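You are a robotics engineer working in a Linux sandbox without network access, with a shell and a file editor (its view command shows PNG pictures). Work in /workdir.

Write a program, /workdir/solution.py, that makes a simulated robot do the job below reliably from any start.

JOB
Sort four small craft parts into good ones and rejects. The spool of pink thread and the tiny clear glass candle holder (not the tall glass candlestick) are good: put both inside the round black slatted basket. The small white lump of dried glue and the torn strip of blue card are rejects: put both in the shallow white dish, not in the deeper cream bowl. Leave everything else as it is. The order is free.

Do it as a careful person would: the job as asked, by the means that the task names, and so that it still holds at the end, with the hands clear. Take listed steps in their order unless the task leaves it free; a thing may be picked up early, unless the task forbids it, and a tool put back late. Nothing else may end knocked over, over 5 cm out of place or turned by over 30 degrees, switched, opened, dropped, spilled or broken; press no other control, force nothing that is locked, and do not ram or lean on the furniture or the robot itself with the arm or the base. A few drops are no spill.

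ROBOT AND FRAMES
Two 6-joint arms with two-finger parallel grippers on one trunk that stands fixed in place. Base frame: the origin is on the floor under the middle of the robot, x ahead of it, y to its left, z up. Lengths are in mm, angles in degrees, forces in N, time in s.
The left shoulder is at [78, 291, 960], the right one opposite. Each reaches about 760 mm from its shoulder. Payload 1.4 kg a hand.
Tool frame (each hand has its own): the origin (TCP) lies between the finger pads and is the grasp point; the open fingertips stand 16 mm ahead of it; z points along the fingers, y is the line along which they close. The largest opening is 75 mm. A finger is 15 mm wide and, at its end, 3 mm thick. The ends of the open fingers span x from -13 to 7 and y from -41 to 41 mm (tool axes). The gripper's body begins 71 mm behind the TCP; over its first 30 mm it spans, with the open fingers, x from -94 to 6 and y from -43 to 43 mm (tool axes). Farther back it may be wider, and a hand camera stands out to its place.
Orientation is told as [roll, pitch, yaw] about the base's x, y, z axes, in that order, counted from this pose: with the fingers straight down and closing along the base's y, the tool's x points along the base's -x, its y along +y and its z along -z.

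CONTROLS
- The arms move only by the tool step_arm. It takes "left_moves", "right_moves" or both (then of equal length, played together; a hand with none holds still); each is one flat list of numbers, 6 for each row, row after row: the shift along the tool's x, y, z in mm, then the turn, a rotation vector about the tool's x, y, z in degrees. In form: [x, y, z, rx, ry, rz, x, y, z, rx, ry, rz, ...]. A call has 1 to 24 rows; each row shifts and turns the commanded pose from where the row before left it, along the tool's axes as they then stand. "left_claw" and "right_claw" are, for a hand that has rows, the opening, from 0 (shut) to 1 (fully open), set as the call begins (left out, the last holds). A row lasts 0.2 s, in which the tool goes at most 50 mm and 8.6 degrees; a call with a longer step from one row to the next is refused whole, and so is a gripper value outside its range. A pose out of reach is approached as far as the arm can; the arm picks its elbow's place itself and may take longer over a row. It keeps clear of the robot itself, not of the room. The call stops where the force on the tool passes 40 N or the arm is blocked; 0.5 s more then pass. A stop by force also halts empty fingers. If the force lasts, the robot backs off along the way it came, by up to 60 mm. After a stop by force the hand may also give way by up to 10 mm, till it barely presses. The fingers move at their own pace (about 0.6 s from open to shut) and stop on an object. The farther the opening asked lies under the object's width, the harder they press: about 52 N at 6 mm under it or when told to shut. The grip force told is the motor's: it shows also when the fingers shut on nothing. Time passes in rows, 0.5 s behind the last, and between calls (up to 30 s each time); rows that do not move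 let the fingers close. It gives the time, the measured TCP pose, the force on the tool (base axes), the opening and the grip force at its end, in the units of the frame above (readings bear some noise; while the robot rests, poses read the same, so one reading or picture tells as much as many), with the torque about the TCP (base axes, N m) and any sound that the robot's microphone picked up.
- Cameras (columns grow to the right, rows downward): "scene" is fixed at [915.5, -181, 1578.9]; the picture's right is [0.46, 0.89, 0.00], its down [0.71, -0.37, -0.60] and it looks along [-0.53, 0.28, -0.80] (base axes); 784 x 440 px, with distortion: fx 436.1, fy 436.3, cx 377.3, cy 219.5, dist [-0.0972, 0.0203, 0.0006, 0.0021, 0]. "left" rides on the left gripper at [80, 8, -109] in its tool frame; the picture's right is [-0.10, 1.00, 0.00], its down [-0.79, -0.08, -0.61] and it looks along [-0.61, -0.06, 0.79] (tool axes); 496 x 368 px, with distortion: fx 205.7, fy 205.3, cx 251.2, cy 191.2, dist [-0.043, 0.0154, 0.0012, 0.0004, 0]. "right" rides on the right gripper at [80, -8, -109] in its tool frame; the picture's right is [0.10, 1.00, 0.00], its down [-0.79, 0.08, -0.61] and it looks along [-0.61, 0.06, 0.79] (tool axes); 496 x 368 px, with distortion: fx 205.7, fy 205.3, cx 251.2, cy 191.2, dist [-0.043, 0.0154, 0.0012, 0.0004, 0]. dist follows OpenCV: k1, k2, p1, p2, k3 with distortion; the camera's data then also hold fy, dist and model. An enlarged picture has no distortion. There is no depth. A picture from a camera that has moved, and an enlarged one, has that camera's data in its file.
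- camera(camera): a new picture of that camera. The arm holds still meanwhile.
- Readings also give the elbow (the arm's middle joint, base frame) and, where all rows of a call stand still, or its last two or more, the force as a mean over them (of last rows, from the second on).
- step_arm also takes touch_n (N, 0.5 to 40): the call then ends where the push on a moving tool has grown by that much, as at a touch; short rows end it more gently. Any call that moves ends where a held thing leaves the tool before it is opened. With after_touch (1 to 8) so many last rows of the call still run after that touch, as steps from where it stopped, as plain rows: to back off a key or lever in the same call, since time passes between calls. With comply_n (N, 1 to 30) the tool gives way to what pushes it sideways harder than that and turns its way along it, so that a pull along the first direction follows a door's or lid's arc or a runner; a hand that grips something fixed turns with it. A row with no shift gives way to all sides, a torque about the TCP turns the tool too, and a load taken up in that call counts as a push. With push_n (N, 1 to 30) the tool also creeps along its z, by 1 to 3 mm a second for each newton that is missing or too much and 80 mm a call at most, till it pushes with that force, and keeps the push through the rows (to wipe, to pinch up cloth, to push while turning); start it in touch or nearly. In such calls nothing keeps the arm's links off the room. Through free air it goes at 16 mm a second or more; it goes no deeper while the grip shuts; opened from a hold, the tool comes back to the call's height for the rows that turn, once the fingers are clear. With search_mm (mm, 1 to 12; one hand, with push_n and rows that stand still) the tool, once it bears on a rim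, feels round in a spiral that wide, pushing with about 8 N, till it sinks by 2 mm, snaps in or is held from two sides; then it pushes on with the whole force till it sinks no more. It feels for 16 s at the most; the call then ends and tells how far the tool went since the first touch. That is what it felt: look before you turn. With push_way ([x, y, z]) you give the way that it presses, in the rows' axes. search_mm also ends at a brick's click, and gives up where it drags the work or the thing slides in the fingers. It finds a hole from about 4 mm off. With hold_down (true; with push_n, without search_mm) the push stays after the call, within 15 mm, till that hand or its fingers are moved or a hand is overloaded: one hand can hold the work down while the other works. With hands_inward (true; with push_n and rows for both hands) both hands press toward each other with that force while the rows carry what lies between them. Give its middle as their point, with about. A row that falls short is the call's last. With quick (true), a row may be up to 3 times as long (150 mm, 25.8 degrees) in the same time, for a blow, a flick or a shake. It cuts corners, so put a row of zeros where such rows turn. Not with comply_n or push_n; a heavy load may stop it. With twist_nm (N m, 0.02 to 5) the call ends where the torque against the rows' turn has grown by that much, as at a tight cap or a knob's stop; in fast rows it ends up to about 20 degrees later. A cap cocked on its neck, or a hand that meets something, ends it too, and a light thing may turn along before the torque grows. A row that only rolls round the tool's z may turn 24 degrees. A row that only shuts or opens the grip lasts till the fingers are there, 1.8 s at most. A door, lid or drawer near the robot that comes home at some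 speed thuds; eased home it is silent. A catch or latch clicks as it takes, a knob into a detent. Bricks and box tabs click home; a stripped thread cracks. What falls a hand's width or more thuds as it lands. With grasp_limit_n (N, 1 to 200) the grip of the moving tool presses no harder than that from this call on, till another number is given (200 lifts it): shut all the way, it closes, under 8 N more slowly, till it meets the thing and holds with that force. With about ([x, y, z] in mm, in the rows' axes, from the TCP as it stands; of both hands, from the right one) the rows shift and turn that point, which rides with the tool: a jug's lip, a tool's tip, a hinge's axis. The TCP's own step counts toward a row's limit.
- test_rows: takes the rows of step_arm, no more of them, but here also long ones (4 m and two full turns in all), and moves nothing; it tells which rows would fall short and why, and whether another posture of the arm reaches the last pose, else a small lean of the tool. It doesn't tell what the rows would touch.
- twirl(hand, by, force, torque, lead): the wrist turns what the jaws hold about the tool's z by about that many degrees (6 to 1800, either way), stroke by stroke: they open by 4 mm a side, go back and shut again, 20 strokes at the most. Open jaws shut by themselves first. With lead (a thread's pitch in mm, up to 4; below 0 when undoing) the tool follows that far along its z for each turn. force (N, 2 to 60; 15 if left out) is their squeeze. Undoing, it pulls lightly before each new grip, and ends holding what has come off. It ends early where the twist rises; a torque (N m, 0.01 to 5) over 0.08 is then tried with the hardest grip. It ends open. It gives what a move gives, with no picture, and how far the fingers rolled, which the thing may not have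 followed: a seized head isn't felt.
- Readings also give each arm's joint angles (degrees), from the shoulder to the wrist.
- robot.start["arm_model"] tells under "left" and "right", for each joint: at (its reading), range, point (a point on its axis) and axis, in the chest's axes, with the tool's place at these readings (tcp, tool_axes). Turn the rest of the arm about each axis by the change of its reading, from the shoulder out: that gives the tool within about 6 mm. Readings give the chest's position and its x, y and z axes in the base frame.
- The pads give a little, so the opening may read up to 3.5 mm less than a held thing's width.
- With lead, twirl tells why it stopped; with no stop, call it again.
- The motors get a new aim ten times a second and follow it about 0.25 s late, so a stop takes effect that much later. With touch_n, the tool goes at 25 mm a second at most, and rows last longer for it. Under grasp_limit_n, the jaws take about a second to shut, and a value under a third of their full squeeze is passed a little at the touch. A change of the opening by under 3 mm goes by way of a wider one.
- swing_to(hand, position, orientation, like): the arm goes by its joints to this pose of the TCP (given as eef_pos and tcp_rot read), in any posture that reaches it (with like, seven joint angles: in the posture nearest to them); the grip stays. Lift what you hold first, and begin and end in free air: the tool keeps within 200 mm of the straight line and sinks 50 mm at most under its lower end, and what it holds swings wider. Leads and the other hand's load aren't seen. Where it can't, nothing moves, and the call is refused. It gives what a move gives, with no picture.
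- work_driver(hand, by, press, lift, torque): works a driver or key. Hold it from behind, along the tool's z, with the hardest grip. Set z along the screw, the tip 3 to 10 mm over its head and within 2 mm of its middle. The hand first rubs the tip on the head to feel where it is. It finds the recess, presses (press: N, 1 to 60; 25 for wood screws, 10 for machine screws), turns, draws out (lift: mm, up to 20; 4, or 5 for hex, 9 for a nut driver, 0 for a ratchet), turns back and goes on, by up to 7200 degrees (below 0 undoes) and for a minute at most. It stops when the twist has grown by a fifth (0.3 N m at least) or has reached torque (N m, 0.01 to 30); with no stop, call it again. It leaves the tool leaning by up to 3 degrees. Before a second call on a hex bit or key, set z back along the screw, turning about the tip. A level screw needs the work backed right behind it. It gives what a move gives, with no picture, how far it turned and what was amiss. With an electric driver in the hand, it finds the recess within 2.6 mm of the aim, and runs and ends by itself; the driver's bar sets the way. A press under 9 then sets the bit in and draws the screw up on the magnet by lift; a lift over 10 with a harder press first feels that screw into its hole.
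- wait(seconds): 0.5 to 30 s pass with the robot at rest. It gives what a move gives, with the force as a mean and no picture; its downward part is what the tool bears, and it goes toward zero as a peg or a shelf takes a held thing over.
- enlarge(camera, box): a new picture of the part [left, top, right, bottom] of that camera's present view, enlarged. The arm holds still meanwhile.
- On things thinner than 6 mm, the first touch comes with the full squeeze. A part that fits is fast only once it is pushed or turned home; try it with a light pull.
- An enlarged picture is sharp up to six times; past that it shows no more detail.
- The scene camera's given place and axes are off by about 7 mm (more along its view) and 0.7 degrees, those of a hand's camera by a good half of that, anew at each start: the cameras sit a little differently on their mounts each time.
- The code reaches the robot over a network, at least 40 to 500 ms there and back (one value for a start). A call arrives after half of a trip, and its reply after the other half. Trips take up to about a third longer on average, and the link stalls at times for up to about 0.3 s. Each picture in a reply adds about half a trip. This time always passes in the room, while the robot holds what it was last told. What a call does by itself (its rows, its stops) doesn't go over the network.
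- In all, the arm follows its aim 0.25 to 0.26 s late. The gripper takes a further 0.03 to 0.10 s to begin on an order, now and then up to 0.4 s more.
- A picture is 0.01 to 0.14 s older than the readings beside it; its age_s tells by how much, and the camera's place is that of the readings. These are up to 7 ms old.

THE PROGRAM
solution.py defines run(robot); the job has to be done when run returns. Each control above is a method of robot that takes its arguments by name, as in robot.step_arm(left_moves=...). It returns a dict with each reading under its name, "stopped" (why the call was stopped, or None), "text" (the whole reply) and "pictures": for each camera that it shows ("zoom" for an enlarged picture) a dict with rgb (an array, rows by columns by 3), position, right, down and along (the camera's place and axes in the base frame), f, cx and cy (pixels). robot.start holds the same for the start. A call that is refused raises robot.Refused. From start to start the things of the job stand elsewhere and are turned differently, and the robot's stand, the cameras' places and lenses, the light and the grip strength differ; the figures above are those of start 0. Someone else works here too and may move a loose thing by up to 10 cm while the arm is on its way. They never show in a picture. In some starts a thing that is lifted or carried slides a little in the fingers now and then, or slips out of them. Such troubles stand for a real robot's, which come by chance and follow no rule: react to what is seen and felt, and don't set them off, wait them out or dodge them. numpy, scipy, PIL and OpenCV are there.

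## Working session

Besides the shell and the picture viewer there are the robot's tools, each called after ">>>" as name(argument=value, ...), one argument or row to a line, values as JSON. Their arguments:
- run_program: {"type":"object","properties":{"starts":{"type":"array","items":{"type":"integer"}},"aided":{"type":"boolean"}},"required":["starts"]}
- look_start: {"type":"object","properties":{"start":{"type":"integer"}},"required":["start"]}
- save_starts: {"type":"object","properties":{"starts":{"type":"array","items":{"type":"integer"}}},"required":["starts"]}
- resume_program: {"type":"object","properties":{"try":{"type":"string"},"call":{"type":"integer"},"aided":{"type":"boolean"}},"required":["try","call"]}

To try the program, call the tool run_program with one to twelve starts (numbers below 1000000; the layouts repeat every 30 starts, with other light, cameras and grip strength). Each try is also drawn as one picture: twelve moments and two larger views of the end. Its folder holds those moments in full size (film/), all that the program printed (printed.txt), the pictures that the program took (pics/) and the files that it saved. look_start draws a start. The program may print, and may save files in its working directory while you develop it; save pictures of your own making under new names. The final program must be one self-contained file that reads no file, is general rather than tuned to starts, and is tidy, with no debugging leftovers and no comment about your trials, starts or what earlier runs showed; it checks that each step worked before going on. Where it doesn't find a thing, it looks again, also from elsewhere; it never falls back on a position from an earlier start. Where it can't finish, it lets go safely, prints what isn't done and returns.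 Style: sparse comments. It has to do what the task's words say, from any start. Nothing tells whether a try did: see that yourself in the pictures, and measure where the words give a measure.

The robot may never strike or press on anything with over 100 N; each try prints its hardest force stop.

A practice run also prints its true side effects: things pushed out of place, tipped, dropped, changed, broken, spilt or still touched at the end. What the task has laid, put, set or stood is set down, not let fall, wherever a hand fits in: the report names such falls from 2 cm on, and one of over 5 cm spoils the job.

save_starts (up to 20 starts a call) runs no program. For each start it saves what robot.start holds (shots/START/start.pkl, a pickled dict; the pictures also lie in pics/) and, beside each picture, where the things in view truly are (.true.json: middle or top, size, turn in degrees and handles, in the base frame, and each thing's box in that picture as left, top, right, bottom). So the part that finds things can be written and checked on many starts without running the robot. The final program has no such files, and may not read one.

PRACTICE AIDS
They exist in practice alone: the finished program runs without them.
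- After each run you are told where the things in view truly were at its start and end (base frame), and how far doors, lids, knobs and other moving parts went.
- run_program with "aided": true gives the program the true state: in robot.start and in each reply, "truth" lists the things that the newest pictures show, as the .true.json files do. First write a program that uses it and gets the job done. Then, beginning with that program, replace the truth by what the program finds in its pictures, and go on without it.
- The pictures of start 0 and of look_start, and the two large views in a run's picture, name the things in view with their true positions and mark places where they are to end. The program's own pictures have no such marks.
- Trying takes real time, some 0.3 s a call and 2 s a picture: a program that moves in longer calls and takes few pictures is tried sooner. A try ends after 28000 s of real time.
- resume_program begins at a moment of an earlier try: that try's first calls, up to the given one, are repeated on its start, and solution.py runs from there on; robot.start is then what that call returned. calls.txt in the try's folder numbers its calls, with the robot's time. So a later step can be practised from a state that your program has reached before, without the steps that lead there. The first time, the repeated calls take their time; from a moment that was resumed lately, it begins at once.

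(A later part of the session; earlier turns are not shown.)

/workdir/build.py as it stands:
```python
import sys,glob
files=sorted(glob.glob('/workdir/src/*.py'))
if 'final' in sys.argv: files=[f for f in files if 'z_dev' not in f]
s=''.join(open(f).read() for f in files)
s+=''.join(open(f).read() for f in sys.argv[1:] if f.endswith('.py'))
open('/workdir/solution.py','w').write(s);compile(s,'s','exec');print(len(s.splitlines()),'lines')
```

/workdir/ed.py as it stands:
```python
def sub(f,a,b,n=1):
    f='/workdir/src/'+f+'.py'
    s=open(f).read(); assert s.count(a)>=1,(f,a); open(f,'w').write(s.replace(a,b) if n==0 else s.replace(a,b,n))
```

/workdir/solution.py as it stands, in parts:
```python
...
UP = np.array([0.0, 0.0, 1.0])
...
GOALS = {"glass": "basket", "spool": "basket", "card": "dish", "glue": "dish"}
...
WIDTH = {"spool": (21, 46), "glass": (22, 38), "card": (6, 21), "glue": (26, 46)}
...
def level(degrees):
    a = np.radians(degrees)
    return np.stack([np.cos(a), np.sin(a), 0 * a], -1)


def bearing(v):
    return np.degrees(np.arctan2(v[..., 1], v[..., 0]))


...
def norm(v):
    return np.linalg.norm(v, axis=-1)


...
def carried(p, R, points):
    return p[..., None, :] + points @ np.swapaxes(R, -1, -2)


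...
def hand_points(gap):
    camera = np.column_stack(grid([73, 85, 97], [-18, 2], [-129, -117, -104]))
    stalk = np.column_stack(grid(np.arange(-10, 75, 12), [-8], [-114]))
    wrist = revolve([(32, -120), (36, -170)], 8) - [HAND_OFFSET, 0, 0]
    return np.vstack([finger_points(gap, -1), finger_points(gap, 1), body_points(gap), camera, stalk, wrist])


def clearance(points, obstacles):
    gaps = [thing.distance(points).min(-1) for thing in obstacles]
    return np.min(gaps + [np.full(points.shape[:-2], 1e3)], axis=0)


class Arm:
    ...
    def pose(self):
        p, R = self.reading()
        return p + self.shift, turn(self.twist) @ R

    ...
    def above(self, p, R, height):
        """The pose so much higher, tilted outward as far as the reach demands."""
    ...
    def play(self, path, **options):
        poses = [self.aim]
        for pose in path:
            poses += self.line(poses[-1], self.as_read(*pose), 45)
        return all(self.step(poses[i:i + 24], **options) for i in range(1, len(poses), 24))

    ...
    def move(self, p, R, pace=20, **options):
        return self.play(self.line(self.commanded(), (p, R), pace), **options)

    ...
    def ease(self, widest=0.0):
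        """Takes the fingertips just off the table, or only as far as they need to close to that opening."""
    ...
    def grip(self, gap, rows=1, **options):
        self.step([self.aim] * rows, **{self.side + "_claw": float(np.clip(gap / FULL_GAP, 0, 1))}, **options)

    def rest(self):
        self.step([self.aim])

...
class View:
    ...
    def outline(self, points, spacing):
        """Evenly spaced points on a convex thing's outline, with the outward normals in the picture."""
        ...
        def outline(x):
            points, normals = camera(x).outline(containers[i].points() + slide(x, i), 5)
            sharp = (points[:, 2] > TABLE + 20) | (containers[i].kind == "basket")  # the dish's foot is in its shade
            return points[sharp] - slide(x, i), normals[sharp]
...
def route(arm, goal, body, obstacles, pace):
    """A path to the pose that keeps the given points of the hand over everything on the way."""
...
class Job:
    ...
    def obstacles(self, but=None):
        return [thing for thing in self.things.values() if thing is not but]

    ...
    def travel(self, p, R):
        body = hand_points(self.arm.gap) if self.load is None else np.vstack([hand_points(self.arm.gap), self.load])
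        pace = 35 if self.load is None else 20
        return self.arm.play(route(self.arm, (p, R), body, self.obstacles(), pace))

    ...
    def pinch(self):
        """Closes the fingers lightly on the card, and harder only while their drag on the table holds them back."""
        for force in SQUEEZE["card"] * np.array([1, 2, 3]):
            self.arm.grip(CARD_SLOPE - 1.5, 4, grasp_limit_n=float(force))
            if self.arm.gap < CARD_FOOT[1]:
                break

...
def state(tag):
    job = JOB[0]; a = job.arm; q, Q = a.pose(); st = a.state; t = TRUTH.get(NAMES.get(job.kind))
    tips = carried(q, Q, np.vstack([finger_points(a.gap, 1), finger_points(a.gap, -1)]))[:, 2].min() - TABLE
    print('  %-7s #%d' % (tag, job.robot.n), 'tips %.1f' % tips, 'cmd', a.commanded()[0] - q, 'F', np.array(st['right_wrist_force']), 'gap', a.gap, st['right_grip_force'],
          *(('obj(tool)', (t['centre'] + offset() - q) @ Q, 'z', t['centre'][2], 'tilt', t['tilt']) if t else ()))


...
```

```bash
cd /workdir && grep -v -e ' look' runs/067_start350/dev.txt | sed -n '/! flap/,$p' | cut -c1-200 | head -60; sed -n 86,102p runs/067_start350/calls.txt; echo; grep -v -e ' look' -e sight runs/066_start352/dev.txt | sed -n '/! flap/,$p' | cut -c1-200 | head -60
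```

```text
  ! flap  #74 tips 2.8 cmd [ 0.8  0.6 12.6] F [-1.  -0.7 -2.1] gap 22.6 0.0 obj(tool) [-0.9 -2.  19.8] z 754.0 tilt 117
  shut    #75 tips 6.1 cmd [0.5 0.1 9.3] F [ 5.5  3.1 -2. ] gap 3.0 0.0 obj(tool) [-0.4 -0.1 19.9] z 757.0 tilt 145
  shut    #76 tips 5.5 cmd [0.7 0.4 9.9] F [ 5.2  3.7 -0.3] gap 0.2 52.3 obj(tool) [-1.8 -1.3 18.9] z 758.0 tilt 153
  picked  #78 tips 47.1 cmd [-2.1 -0.7  8.4] F [ 6.7  4.1 -2.2] gap 0.2 52.4 obj(tool) [-2.2 -0.4 18.6] z 800.0 tilt 153
  fall 8 [  1.1 -11.2   1.    1.4   0. ]
  fall 8 [ -0.4 -11.5  -2.8   0.3   0. ]
    steer #82 miss [-0.5 -0.2 -2.9] z 73 cmd [-3.2  0.7 -1.7] F [-5.8 -5.9 -0.1] room 47.4
    steer #83 miss [-0.9  0.5 -1. ] z 53 cmd [-2.3  0.3 -0.6] F [3.8 2.8 1.4] room 33.8
    steer #85 miss [1.1 0.8 4.2] z 37 cmd [-3.4 -0.5 -4.8] F [-8.4 -7.3  1.1] room 25.7
    steer #86 miss [0.9 0.4 1.4] z 37 cmd [-4.3 -0.8 -6.2] F [-7.2 -5.9  0.5] room 23.4
  lowered #87 tips 21.7 cmd [-4.3 -0.8 -6.2] F [-7.2 -5.9  0.5] gap 0.2 52.0 obj(tool) [-2.  -2.6 17.2] z 776.0 tilt 153
  settled #87 tips 21.7 cmd [-4.3 -0.8 -6.2] F [-7.2 -5.9  0.5] gap 0.2 52.0 obj(tool) [-2.  -2.6 17.2] z 776.0 tilt 153
  MOVED torn card scrap [555.0, 107.0, 776.0] [559.0, 103.0, 776.0] call 88
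  MOVED torn card scrap [559.0, 103.0, 776.0] [559.0, 104.0, 830.0] call 89
  MOVED torn card scrap [559.0, 104.0, 830.0] [579.0, 78.0, 831.0] call 90
  MOVED torn card scrap [579.0, 78.0, 831.0] [247.0, -195.0, 981.0] call 91
  MOVED torn card scrap [247.0, -195.0, 981.0] [138.0, -483.0, 979.0] call 92
  MOVED torn card scrap [138.0, -483.0, 979.0] [49.0, -496.0, 978.0] call 93
! not inside card none
OVER [538.4 114.1 750. ]
  MOVED torn card scrap [49.0, -496.0, 978.0] [542.0, -214.0, 948.0] call 96
  MOVED torn card scrap [542.0, -214.0, 948.0] [504.0, 26.0, 904.0] call 97
  sight card 0.62 at [673.  73.] yaw 168 err [176.4  47.7] eyaw -53
  sight card 0.62 at [673.  73.] yaw 168 err [176.7  47.4] eyaw -53
! not inside card none
! peer card False
PICK card 197.6 card 0.62 at [673.  73.] yaw 168 err [176.7  47.4] eyaw -53
! no grasp plan card 0.62 at [673.  73.] yaw 168 err [176.7  47.4] eyaw -53
  MOVED torn card scrap [504.0, 26.0, 904.0] [518.0, 12.0, 754.0] call 100
OVER [673.2  72.7 750. ]
! lost none (close 0.00)
  ! shoved #106 tips 158.5 cmd [ 2.  -0.9 -3.6] F [-6.3 -3.8 -0.8] gap 74.7 0.1 obj(tool) [166.1  30.4  80.1] z 754.0 tilt 117
  ! failed #106 tips 158.5 cmd [ 2.  -0.9 -3.6] F [-6.3 -3.8 -0.8] gap 74.7 0.1 obj(tool) [166.1  30.4  80.1] z 754.0 tilt 117
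! not inside card none
OVER [538.4 114.2 750. ]
  sight card 0.82 at [506.  10.] yaw 122 err [-4.3 -1.6] eyaw 1
  sight card 0.81 at [506.  11.] yaw 122 err [-4.3 -0.7] eyaw 1
! not inside card none
! peer card False
PICK card 235.2 card 0.82 at [506.  10.] yaw 122 err [-4.3 -1.6] eyaw 1
  plan tilt 5 yaw 34 roll 80 gap 42 r 543 skew -12
  spot card 0.87 at [507.  10.] yaw 122 err [-3.7 -1.3] eyaw 1 (close 0.87)
  plan tilt 5 yaw 39 roll 81 gap 42 r 543 skew -12
  spot card 0.73 at [508.   6.] yaw 122 err [-2.5 -5.7] eyaw 1 (close 0.73)
  plan tilt 9 yaw 38 roll 74 gap 42 r 542 skew -18
  landed  #127 tips 0.2 cmd [-4.4 -6.8 -8.2] F [-1.7 -0.6  2.7] gap 41.4 0.1 obj(tool) [ 1.4 -1.8 16. ] z 754.0 tilt 117
  shut    #129 tips 0.6 cmd [-4.  -4.6 -8.5] F [1.  0.9 2.8] gap 19.6 3.3 obj(tool) [ 0.  -2.7 17.6] z 754.0 tilt 117
  STOP call 130 stopped in row 4 (right hand): the held thing left the tool; the commanded pose is now the measured one
  shut    #130 tips 4.8 cmd [0. 0. 0.] F [-8.2 -2.9  1.1] gap 9.9 0.0 obj(tool) [ 1.4  1.2 19.5] z 756.0 tilt 130
  ! flap  #136 tips 11.3 cmd [1.2 1.1 7.5] F [-1.4 -0.9 -2.4] gap 23.0 0.2 obj(tool) [ 6.2  0.6 26.6] z 754.0 tilt 117
  MOVED torn card scrap [516.0, 13.0, 754.0] [520.0, 14.0, 755.0] call 137
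  shut    #137 tips 13.7 cmd [-0.1  0.5  5.2] F [6.6 1.5 0.4] gap 3.6 0.5 obj(tool) [ 7.3 -1.8 27.4] z 755.0 tilt 128
  MOVED torn card scrap [520.0, 14.0, 755.0] [518.0, 14.0, 761.0] call 138
  shut    #138 tips 17.8 cmd [-0.8  0.2  1.1] F [-1.9 -1.   0.7] gap 0.0 43.5 obj(tool) [ 5.8  0.8 26.1] z 761.0 tilt 152
  picked  #140 tips 59.2 cmd [ 2.4 -0.9  8.6] F [ 0.1  0.2 -1. ] gap 0.0 43.7 obj(tool) [ 4.4  1.9 27.7] z 802.0 tilt 153
  fall 8 [-5.4 11.5  6.3  0.   0. ]
  fall 8 [-4.1 11.6  1.4  0.1  0. ]
    steer #144 miss [ 0.2 -1.3 -5.5] z 85 cmd [-0.5  3.4 10.7] F [11.7  9.6 -1.9] room 57.3
    steer #145 miss [ 1.5  2.2 10.7] z 65 cmd [-1.9  1.2 -0.1] F [ 9.3  6.8 -0.4] room 54.2
    steer #146 miss [0.2 0.5 4.7] z 65 cmd [-2.1  0.6 -4.8] F [1.  1.1 1. ] room 49.4
86 166.7 s step_arm
87 167.2 s camera
88 169.7 s step_arm
89 172.2 s step_arm
90 175.1 s step_arm
91 179.8 s step_arm
92 185.5 s step_arm
93 187.6 s step_arm
94 188.1 s camera
95 189.2 s enlarge
96 195.1 s step_arm
97 197.6 s step_arm
98 198.0 s camera
99 199.0 s enlarge
100 203.3 s step_arm
101 205.4 s step_arm
102 207.6 s step_arm
```

```bash
cd /workdir && ls runs/067_start350/pics | grep png | tr '\n' ' '; echo; ls runs/066_start352/pics | grep png | tr '\n' ' '; cat tiles.py; cat r_drop.py
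```

```text
000_left.png 000_right.png 000_scene.png 001_scene.png 002_zoom.png 003_zoom.png 005_zoom.png 006_zoom.png 007_zoom.png 009_zoom.png 015_right.png 017_right.png 018_zoom.png 022_right.png 023_zoom.png 041_right.png 052_scene.png 053_zoom.png 054_scene.png 055_zoom.png 056_zoom.png 057_zoom.png 058_zoom.png 059_zoom.png 060_zoom.png 065_right.png 066_zoom.png 070_right.png 071_zoom.png 101_right.png 106_scene.png 109_scene.png 117_scene.png 118_zoom.png 121_right.png 123_zoom.png 129_right.png 130_right.png 131_zoom.png 136_scene.png 137_zoom.png 140_right.png 141_zoom.png 144_right.png 145_zoom.png 148_right.png 149_zoom.png 172_right.png 177_scene.png 179_scene.png 187_scene.png 188_zoom.png 
000_left.png 000_right.png 000_scene.png 001_scene.png 002_zoom.png 003_zoom.png 004_zoom.png 006_zoom.png 007_zoom.png 009_zoom.png 015_right.png 018_right.png 019_zoom.png 022_right.png 023_zoom.png 040_right.png 051_scene.png 052_zoom.png 053_scene.png 054_zoom.png 055_zoom.png 056_zoom.png 057_zoom.png 058_zoom.png 059_zoom.png 063_right.png 064_zoom.png 068_right.png 069_zoom.png 090_scene.png 091_zoom.png 092_scene.png 093_zoom.png 094_zoom.png 095_zoom.png 096_zoom.png 097_zoom.png 098_zoom.png 102_right.png 104_right.png 107_right.png 109_right.png 111_right.png 114_right.png 116_right.png 118_right.png 121_right.png 122_zoom.png 123_scene.png 124_zoom.png 125_zoom.png 126_zoom.png 127_zoom.png 128_zoom.png 129_zoom.png 131_right.png 133_right.png 136_right.png 138_right.png 140_right.png 142_right.png 145_right.png 147_right.png 149_right.png 150_zoom.png 151_scene.png 152_zoom.png 153_zoom.png 154_zoom.png 155_zoom.png 156_zoom.png 157_zoom.png 159_right.png 161_right.png 163_right.png 166_right.png 168_right.png 170_right.png 173_right.png 175_right.png 177_right.png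 178_zoom.png 179_scene.png 180_zoom.png 181_zoom.png 182_zoom.png 183_zoom.png 184_zoom.png 185_zoom.png 187_right.png 189_right.png 191_right.png 194_right.png 196_right.png 198_right.png 200_right.png 203_right.png 205_right.png 206_zoom.png import sys,cv2,glob,numpy as np
r=sys.argv[1];ims=[]
for n in sys.argv[2:]:
    f=glob.glob(f'/workdir/runs/{r}/pics/{int(n):03d}_*.png')[0];im=cv2.imread(f);s=min(400/im.shape[1],290/im.shape[0]);im=cv2.resize(im,None,fx=s,fy=s,interpolation=cv2.INTER_AREA)
    im=np.pad(im,((0,290-im.shape[0]),(0,400-im.shape[1]),(0,0)));cv2.putText(im,n,(5,18),0,0.6,(0,255,255),1);ims.append(im)
while len(ims)%4: ims.append(0*ims[0])
cv2.imwrite('/workdir/o.png',np.vstack([np.hstack(ims[i:i+4]) for i in range(0,len(ims),4)]))


hook(Job, '__init__', None, lambda r, job, robot: job.sorted.update(['glass', 'spool', 'glue']))
Job.review = lambda job: None
USED = []
_travel = Job.travel
def _tr(job, p, R):
    if job.load is None or USED: return _travel(job, p, R)
    USED.append(1); arm = job.arm
    rho = 38 + (abs(job.things['dish'].at[0]) * 1000 % 30)
    path = route(arm, (p, R), np.vstack([hand_points(arm.gap), job.load]), job.obstacles(), 20)
    fine = [arm.commanded()]
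    for q in path: fine += arm.line(fine[-1], q, 3)
    n = next(i for i, q in enumerate(fine) if norm((carried(*q, job.load).mean(0) - job.things['dish'].at)[:2]) < rho)
    arm.play(fine[n % 6:n + 1:6]); arm.grip(30, 3); arm.grip(0, 3); arm.dropped = True
    job.robot.camera(camera='right')
    t = TRUTH[NAMES['card']]; d = np.array(t['centre']) - TRUTH[NAMES['dish']]['centre']
    print('! DROP rho %d -> r %d z %d tilt %d rel %d' % (rho, norm(d[:2]), t['centre'][2], t['tilt'], wrap(t['yaw'] - bearing(d), 180)))
    return False
Job.travel = _tr
def _end(r, job):
    t = TRUTH[NAMES['card']]; d = np.array(t['centre']) - TRUTH[NAMES['dish']]['centre']
    print('! END r %d z %d tilt %d' % (norm(d[:2]), t['centre'][2], t['tilt']))
hook(Job, 'work', None, _end)
```

```bash
cd /workdir && python3 - <<'E'
import cv2,numpy as np
ims=[cv2.imread(f) for f in ['runs/067_start350/pics/101_right.png','runs/067_start350/pics/121_right.png','runs/066_start352/pics/102_right.png','runs/066_start352/pics/136_right.png']]
ims=[cv2.resize(i[80:330,80:420],None,fx=2,fy=2) for i in ims]
cv2.imwrite('o.png',np.vstack([np.hstack(ims[:2]),np.hstack(ims[2:])]))
E
grep -v -e ' look' -e sight runs/066_start352/dev.txt | cut -c1-200 | sed -n 14,50p; tail -3 runs/066_start352/dev.txt
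```

```text
  picked  #27 tips 41.4 cmd [0.6 3.5 9.1] F [ 7.1  4.3 -1.1] gap 17.6 2.9 obj(tool) [-0.1  0.7 10.3] z 799.0 tilt 3
  fall 6 [ 11.9   0.5 -79.9  19.3   0. ]
  down    #29 tips 57.8 cmd [0.3 2.3 3.1] F [2.3 1.8 0.4] gap 30.4 0.1 obj(tool) [ 13.3 -29.1  69.1] z 754.0 tilt 117
  shut    #30 tips 57.2 cmd [0.3 2.7 6.2] F [ 0.2  0.1 -0.4] gap 0.0 2.5 obj(tool) [ 12.8 -28.3  66.2] z 754.0 tilt 117
! DROP rho 60 -> r 78 z 754 tilt 117 rel 74
  ! putback #32 tips 57.3 cmd [0.3 2.7 6.1] F [ 1.   0.5 -0.8] gap 0.0 2.2 obj(tool) [ 12.8 -28.3  66.3] z 754.0 tilt 117
! not inside card none
SURVEY ['card']
PICK card 78.9 card 0.96 at [525.  -7.] yaw 144 err [ 0.9 -0.9] eyaw 0
  plan tilt 10 yaw -11 roll -65 gap 32 r 549 skew 0
  spot card 0.94 at [524.  -6.] yaw 144 err [0.  0.4] eyaw 0 (close 0.94)
  plan tilt 10 yaw -11 roll -65 gap 32 r 549 skew 0
  spot card 0.94 at [524.  -6.] yaw 144 err [0.  0.3] eyaw 0 (close 0.94)
  plan tilt 10 yaw -11 roll -65 gap 32 r 549 skew 0
  landed  #58 tips 0.6 cmd [-3.8  1.7 -9.1] F [-1.5 -1.7  2.5] gap 31.6 0.0 obj(tool) [23.8 -0.9  9.5] z 754.0 tilt 117
  down    #59 tips 0.6 cmd [-3.3  1.7 -8.7] F [2.1 1.  2.5] gap 22.6 0.3 obj(tool) [23.3 -0.6  9.2] z 754.0 tilt 117
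  shut    #60 tips 2.5 cmd [ -3.2   2.  -10.1] F [6.5 2.8 3.7] gap 9.0 1.5 obj(tool) [23.9  1.9  9.7] z 755.0 tilt 126
  landed  #62 tips 0.7 cmd [ -3.4   2.  -12.8] F [6.1 3.5 3.4] gap 23.0 0.3 obj(tool) [23.8  3.1  9.6] z 754.0 tilt 117
  down    #62 tips 0.7 cmd [ -3.4   2.  -12.8] F [6.1 3.5 3.4] gap 23.0 0.3 obj(tool) [23.8  3.1  9.6] z 754.0 tilt 117
  MOVED torn card scrap [520.0, -2.0, 754.0] [521.0, -1.0, 760.0] call 63
  shut    #63 tips 3.2 cmd [ -4.    2.  -14.4] F [1.1 0.4 3.7] gap 0.4 37.0 obj(tool) [23.   4.6  5.3] z 760.0 tilt 158
  down    #63 tips 3.2 cmd [ -4.    2.  -14.4] F [1.1 0.4 3.7] gap 0.4 37.0 obj(tool) [23.   4.6  5.3] z 760.0 tilt 158
  shut    #64 tips 3.0 cmd [ -4.2   1.9 -14.2] F [-0.7 -0.7  4.4] gap 0.4 37.2 obj(tool) [23.   4.4  5.1] z 760.0 tilt 158
  MOVED trinket dish [545.0, 69.0, 762.0] [551.0, 78.0, 762.0] call 65
  MOVED torn card scrap [521.0, -1.0, 760.0] [529.0, 11.0, 758.0] call 65
  MOVED torn card scrap [529.0, 11.0, 758.0] [529.0, 12.0, 807.0] call 66
  MOVED torn card scrap [529.0, 12.0, 807.0] [539.0, 25.0, 813.0] call 67
  ! failed #67 tips 53.1 cmd [-0.1  2.2  5.2] F [-3.1 -2.6 -0.5] gap 74.9 0.1 obj(tool) [24.7 44.3  9.3] z 813.0 tilt 160
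  MOVED torn card scrap [539.0, 25.0, 813.0] [188.0, -175.0, 986.0] call 68
  MOVED torn card scrap [188.0, -175.0, 986.0] [170.0, -424.0, 988.0] call 69
  MOVED torn card scrap [170.0, -424.0, 988.0] [113.0, -453.0, 987.0] call 70
! not inside card none
SURVEY ['card']
OVER [518.4  21.5 750. ]
  MOVED torn card scrap [113.0, -453.0, 987.0] [428.0, -164.0, 930.0] call 80
  MOVED torn card scrap [428.0, -164.0, 930.0] [391.0, -11.0, 906.0] call 81
OVER [ 600.6 -154.8  750. ]
  MOVED torn card scrap [178.0, -415.0, 990.0] [112.0, -454.0, 990.0] call 180
Not done: the card is not in the dish.
end cpu 49
```

View /workdir/o.png

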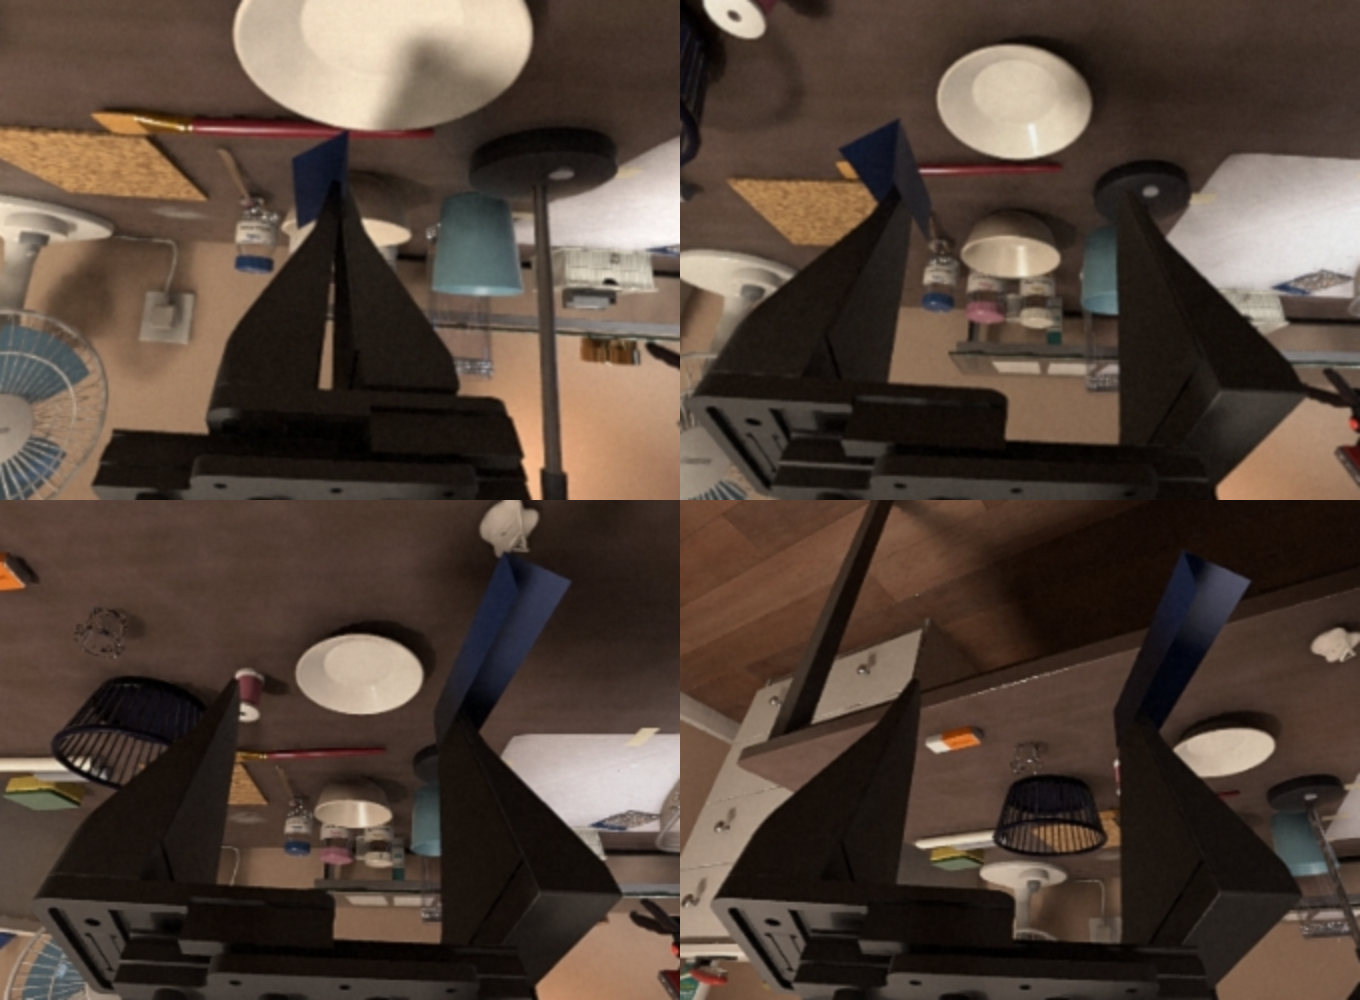

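```bash
cd /workdir && for f in runs/067_*/dev.txt; do echo $f; grep -A5 '! flap' $f | grep -e flap -e shut -e picked -e failed | cut -c1-170 | sed -e 's/F \[[^]]*\]//'; done
```

```text
runs/067_start342/dev.txt
  ! flap  #164 tips 10.2 cmd [ 0.9 -3.7 -2.1]  gap 22.8 0.1 obj(tool) [ 5.5 -3.6 23.3] z 754.0 tilt 117
  shut    #165 tips 14.9 cmd [-1.8 -3.8 -6.6]  gap 3.3 1.8 obj(tool) [ 5.3 -2.8 26. ] z 756.0 tilt 135
  shut    #166 tips 15.3 cmd [-0.2 -3.4 -7.1]  gap 0.0 54.3 obj(tool) [ 4.7 -4.7 24.6] z 758.0 tilt 153
  picked  #168 tips 58.9 cmd [ 2.6 -2.9  6.4]  gap 0.0 54.7 obj(tool) [ 2.9 -4.7 25.8] z 801.0 tilt 152
runs/067_start343/dev.txt
  ! flap  #76 tips 8.6 cmd [ 2.4  1.8 10.6]  gap 22.7 0.0 obj(tool) [ 4.4  4.8 21.7] z 754.0 tilt 117
  shut    #77 tips 13.9 cmd [0.4 0.9 5.3]  gap 2.6 0.1 obj(tool) [ 6.5  1.4 23.5] z 757.0 tilt 140
  shut    #78 tips 13.8 cmd [0.1 1.1 5.5]  gap 0.0 56.0 obj(tool) [ 7.   3.5 22.1] z 758.0 tilt 153
  picked  #80 tips 51.2 cmd [ 1.4  3.6 12.6]  gap 0.0 56.3 obj(tool) [ 5.6  2.4 22.9] z 795.0 tilt 153
runs/067_start344/dev.txt
runs/067_start345/dev.txt
runs/067_start346/dev.txt
  ! flap  #91 tips 9.8 cmd [0.9 0.8 3.5]  gap 22.6 0.0 obj(tool) [-4.4 -1.3 37. ] z 754.0 tilt 117
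  shut    #92 tips 11.3 cmd [0.7 0.7 2. ]  gap 4.2 0.1 obj(tool) [-4.9  1.  37. ] z 756.0 tilt 132
  shut    #93 tips 11.8 cmd [0.1 1.3 1.5]  gap 0.0 37.4 obj(tool) [-7.1  4.  35.8] z 759.0 tilt 152
  picked  #96 tips 57.6 cmd [-0.2 -0.8  4.2]  gap 0.0 37.7 obj(tool) [-7.5  5.6 35.8] z 805.0 tilt 153
runs/067_start348/dev.txt
runs/067_start349/dev.txt
runs/067_start350/dev.txt
  ! flap  #74 tips 2.8 cmd [ 0.8  0.6 12.6]  gap 22.6 0.0 obj(tool) [-0.9 -2.  19.8] z 754.0 tilt 117
  shut    #75 tips 6.1 cmd [0.5 0.1 9.3]  gap 3.0 0.0 obj(tool) [-0.4 -0.1 19.9] z 757.0 tilt 145
  shut    #76 tips 5.5 cmd [0.7 0.4 9.9]  gap 0.2 52.3 obj(tool) [-1.8 -1.3 18.9] z 758.0 tilt 153
  picked  #78 tips 47.1 cmd [-2.1 -0.7  8.4]  gap 0.2 52.4 obj(tool) [-2.2 -0.4 18.6] z 800.0 tilt 153
  ! flap  #136 tips 11.3 cmd [1.2 1.1 7.5]  gap 23.0 0.2 obj(tool) [ 6.2  0.6 26.6] z 754.0 tilt 117
  shut    #137 tips 13.7 cmd [-0.1  0.5  5.2]  gap 3.6 0.5 obj(tool) [ 7.3 -1.8 27.4] z 755.0 tilt 128
  shut    #138 tips 17.8 cmd [-0.8  0.2  1.1]  gap 0.0 43.5 obj(tool) [ 5.8  0.8 26.1] z 761.0 tilt 152
  picked  #140 tips 59.2 cmd [ 2.4 -0.9  8.6]  gap 0.0 43.7 obj(tool) [ 4.4  1.9 27.7] z 802.0 tilt 153
runs/067_start351/dev.txt
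runs/067_start352/dev.txt
runs/067_start353/dev.txt
  ! flap  #70 tips 14.4 cmd [-0.6 -0.6  2.6]  gap 23.5 0.0 obj(tool) [-7.4 -4.8 34.6] z 754.0 tilt 117
  shut    #71 tips 19.8 cmd [-0.6 -2.2 -2.7]  gap 4.1 0.0 obj(tool) [-7.8 -3.8 38.8] z 756.0 tilt 135
  shut    #72 tips 19.6 cmd [-1.7 -1.9 -2.5]  gap 0.0 32.4 obj(tool) [ -8.9 -13.5  41.3] z 754.0 tilt 117
  picked  #75 tips 41.1 cmd [ 2.4  1.9 15.2]  gap 0.0 32.5 obj(tool) [-30.7 -46.6  71.8] z 754.0 tilt 117
  ! flap  #116 tips 8.8 cmd [ 3.6  2.1 13.1]  gap 22.9 0.0 obj(tool) [-8.5 -6.7 40.4] z 754.0 tilt 117
  shut    #117 tips 13.2 cmd [2.7 1.7 9.3]  gap 3.5 2.4 obj(tool) [-7.2  0.3 42.7] z 755.0 tilt 127
  shut    #118 tips 13.4 cmd [2.6 1.6 9. ]  gap 3.5 1.6 obj(tool) [-6.9  0.4 42.9] z 755.0 tilt 128
  picked  #121 tips 52.6 cmd [ 1.5  2.5 13. ]  gap 0.0 53.1 obj(tool) [-10.4  -3.   43.1] z 796.0 tilt 155
runs/067_start354/dev.txt
  ! flap  #76 tips 4.1 cmd [ 1.4  3.5 11.8]  gap 23.0 0.1 obj(tool) [-22.5   5.2  44. ] z 754.0 tilt 117
  shut    #77 tips 6.3 cmd [0.9 3.3 9.7]  gap 4.1 0.0 obj(tool) [-29.8  -9.9  54. ] z 754.0 tilt 117
  shut    #78 tips 5.8 cmd [ 2.4  4.  10.2]  gap 0.0 34.5 obj(tool) [-31.8  -9.8  54.5] z 754.0 tilt 117
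  picked  #81 tips 49.5 cmd [-1.3  1.7  8.1]  gap 0.0 34.2 obj(tool) [-22.4  10.4 105.4] z 754.0 tilt 117
  ! flap  #124 tips 8.1 cmd [ 1.7  1.7 10.3]  gap 23.5 0.1 obj(tool) [ 5.5  0.9 26.9] z 754.0 tilt 117
  shut    #125 tips 17.2 cmd [0.6 0.9 2.8]  gap 4.8 0.0 obj(tool) [ 9.6 -5.2 30.7] z 755.0 tilt 128
  shut    #126 tips 21.9 cmd [-1.8 -1.3 -1.4]  gap 0.0 48.8 obj(tool) [ 8.2  0.1 28.4] z 763.0 tilt 164
  picked  #128 tips 62.7 cmd [0.7 0.5 9.2]  gap 0.0 48.6 obj(tool) [ 7.  -0.7 29. ] z 804.0 tilt 164
```

```bash
cd /workdir && cp -r src src_067 && python3 - <<'E'
from ed import sub
sub('b_arm','''    def ease(self, widest=0.0):
        """Takes the fingertips just off the table, or only as far as they need to close to that opening."""
        top = self.pose()[0][2] + 3.5
        for _ in range(9):''','''    def ease(self, top, widest=0.0):
        """Raises the hand gently to that height, or only as far as the fingers need to close to that opening."""
        for _ in range(9):''')
sub('b_arm','''            self.ease(widest)
''','''            self.ease(self.pose()[0][2] + 3.5, widest)
''')
sub('f_job','''        arm, clear = self.arm, WIDTH["card"][1] + 2
        self.pinch()''','''        arm, clear, ground = self.arm, WIDTH["card"][1] + 2, self.arm.pose()[0][2]
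        self.pinch()''')
sub('f_job','''            arm.grip(clear, 4)
            arm.ease()
            arm.grip(4, 5)
''','''            for gap, height in ((clear, 3), (4, 8)):  # any lower, a fingertip can wedge in the fold
                arm.grip(gap, 5)
                arm.ease(ground + height)
''')
sub('f_job','''        p, R = self.source = arm.pose()
        arm.move(*arm.above(p - R[:, 2] * [30, 30, 0], R, 50), pace=4)
        arm.rest()
''','''        p, R = self.source = arm.pose()
        way = self.things[GOALS[part.kind]].at - part.at
        drift = 50 * level(bearing(way))  # away from the edge of the table, should the part slip
        passed = np.vstack([carried(p + share * (drift + 50 * UP), R, self.outline()) for share in (0.2, 0.5, 1)])
        if norm(way) < 150 or clearance(passed, self.obstacles()) < 20:
            drift = -R[:, 2] * [30, 30, 0]
        arm.move(*arm.above(p + drift, R, 50), pace=4)
        arm.rest()
''')
sub('f_job','''    def travel(self, p, R):
        body = hand_points(self.arm.gap) if self.load is None else np.vstack([hand_points(self.arm.gap), self.load])
        pace = 35 if self.load is None else 20
        return self.arm.play(route(self.arm, (p, R), body, self.obstacles(), pace))
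''','''    def travel(self, p, R):
        pace = 35 if self.load is None else 20
        return self.arm.play(route(self.arm, (p, R), self.outline(), self.obstacles(), pace))
''')
sub('f_job','''    def covering(self, p, R):''','''    def outline(self):
        """Points of the hand and its load, in the tool's frame."""
        return np.vstack([hand_points(self.arm.gap)] + ([] if self.load is None else [self.load]))

    def covering(self, p, R):''')
sub('z_dev',"lambda r, a, *w: w or state('! flap')","lambda r, a, top, *w: w or state('! flap')")
E
sed -e 's/rho = 38 + (abs(job.things\[.dish.\].at\[0\]) \* 1000 % 30)/rho = 62 + (abs(job.things["dish"].at[0]) * 1000 % 45)/' r_drop.py > r_drop2.py; grep rho r_drop2.py | head -2; awk 'length>120' src/[a-f]*.py; python3 build.py r_drop2.py && python3 -c "import ast;ast.parse(open('solution.py').read())"
```

```text
    rho = 62 + (abs(job.things["dish"].at[0]) * 1000 % 45)
    n = next(i for i, q in enumerate(fine) if norm((carried(*q, job.load).mean(0) - job.things['dish'].at)[:2]) < rho)
1562 lines
```

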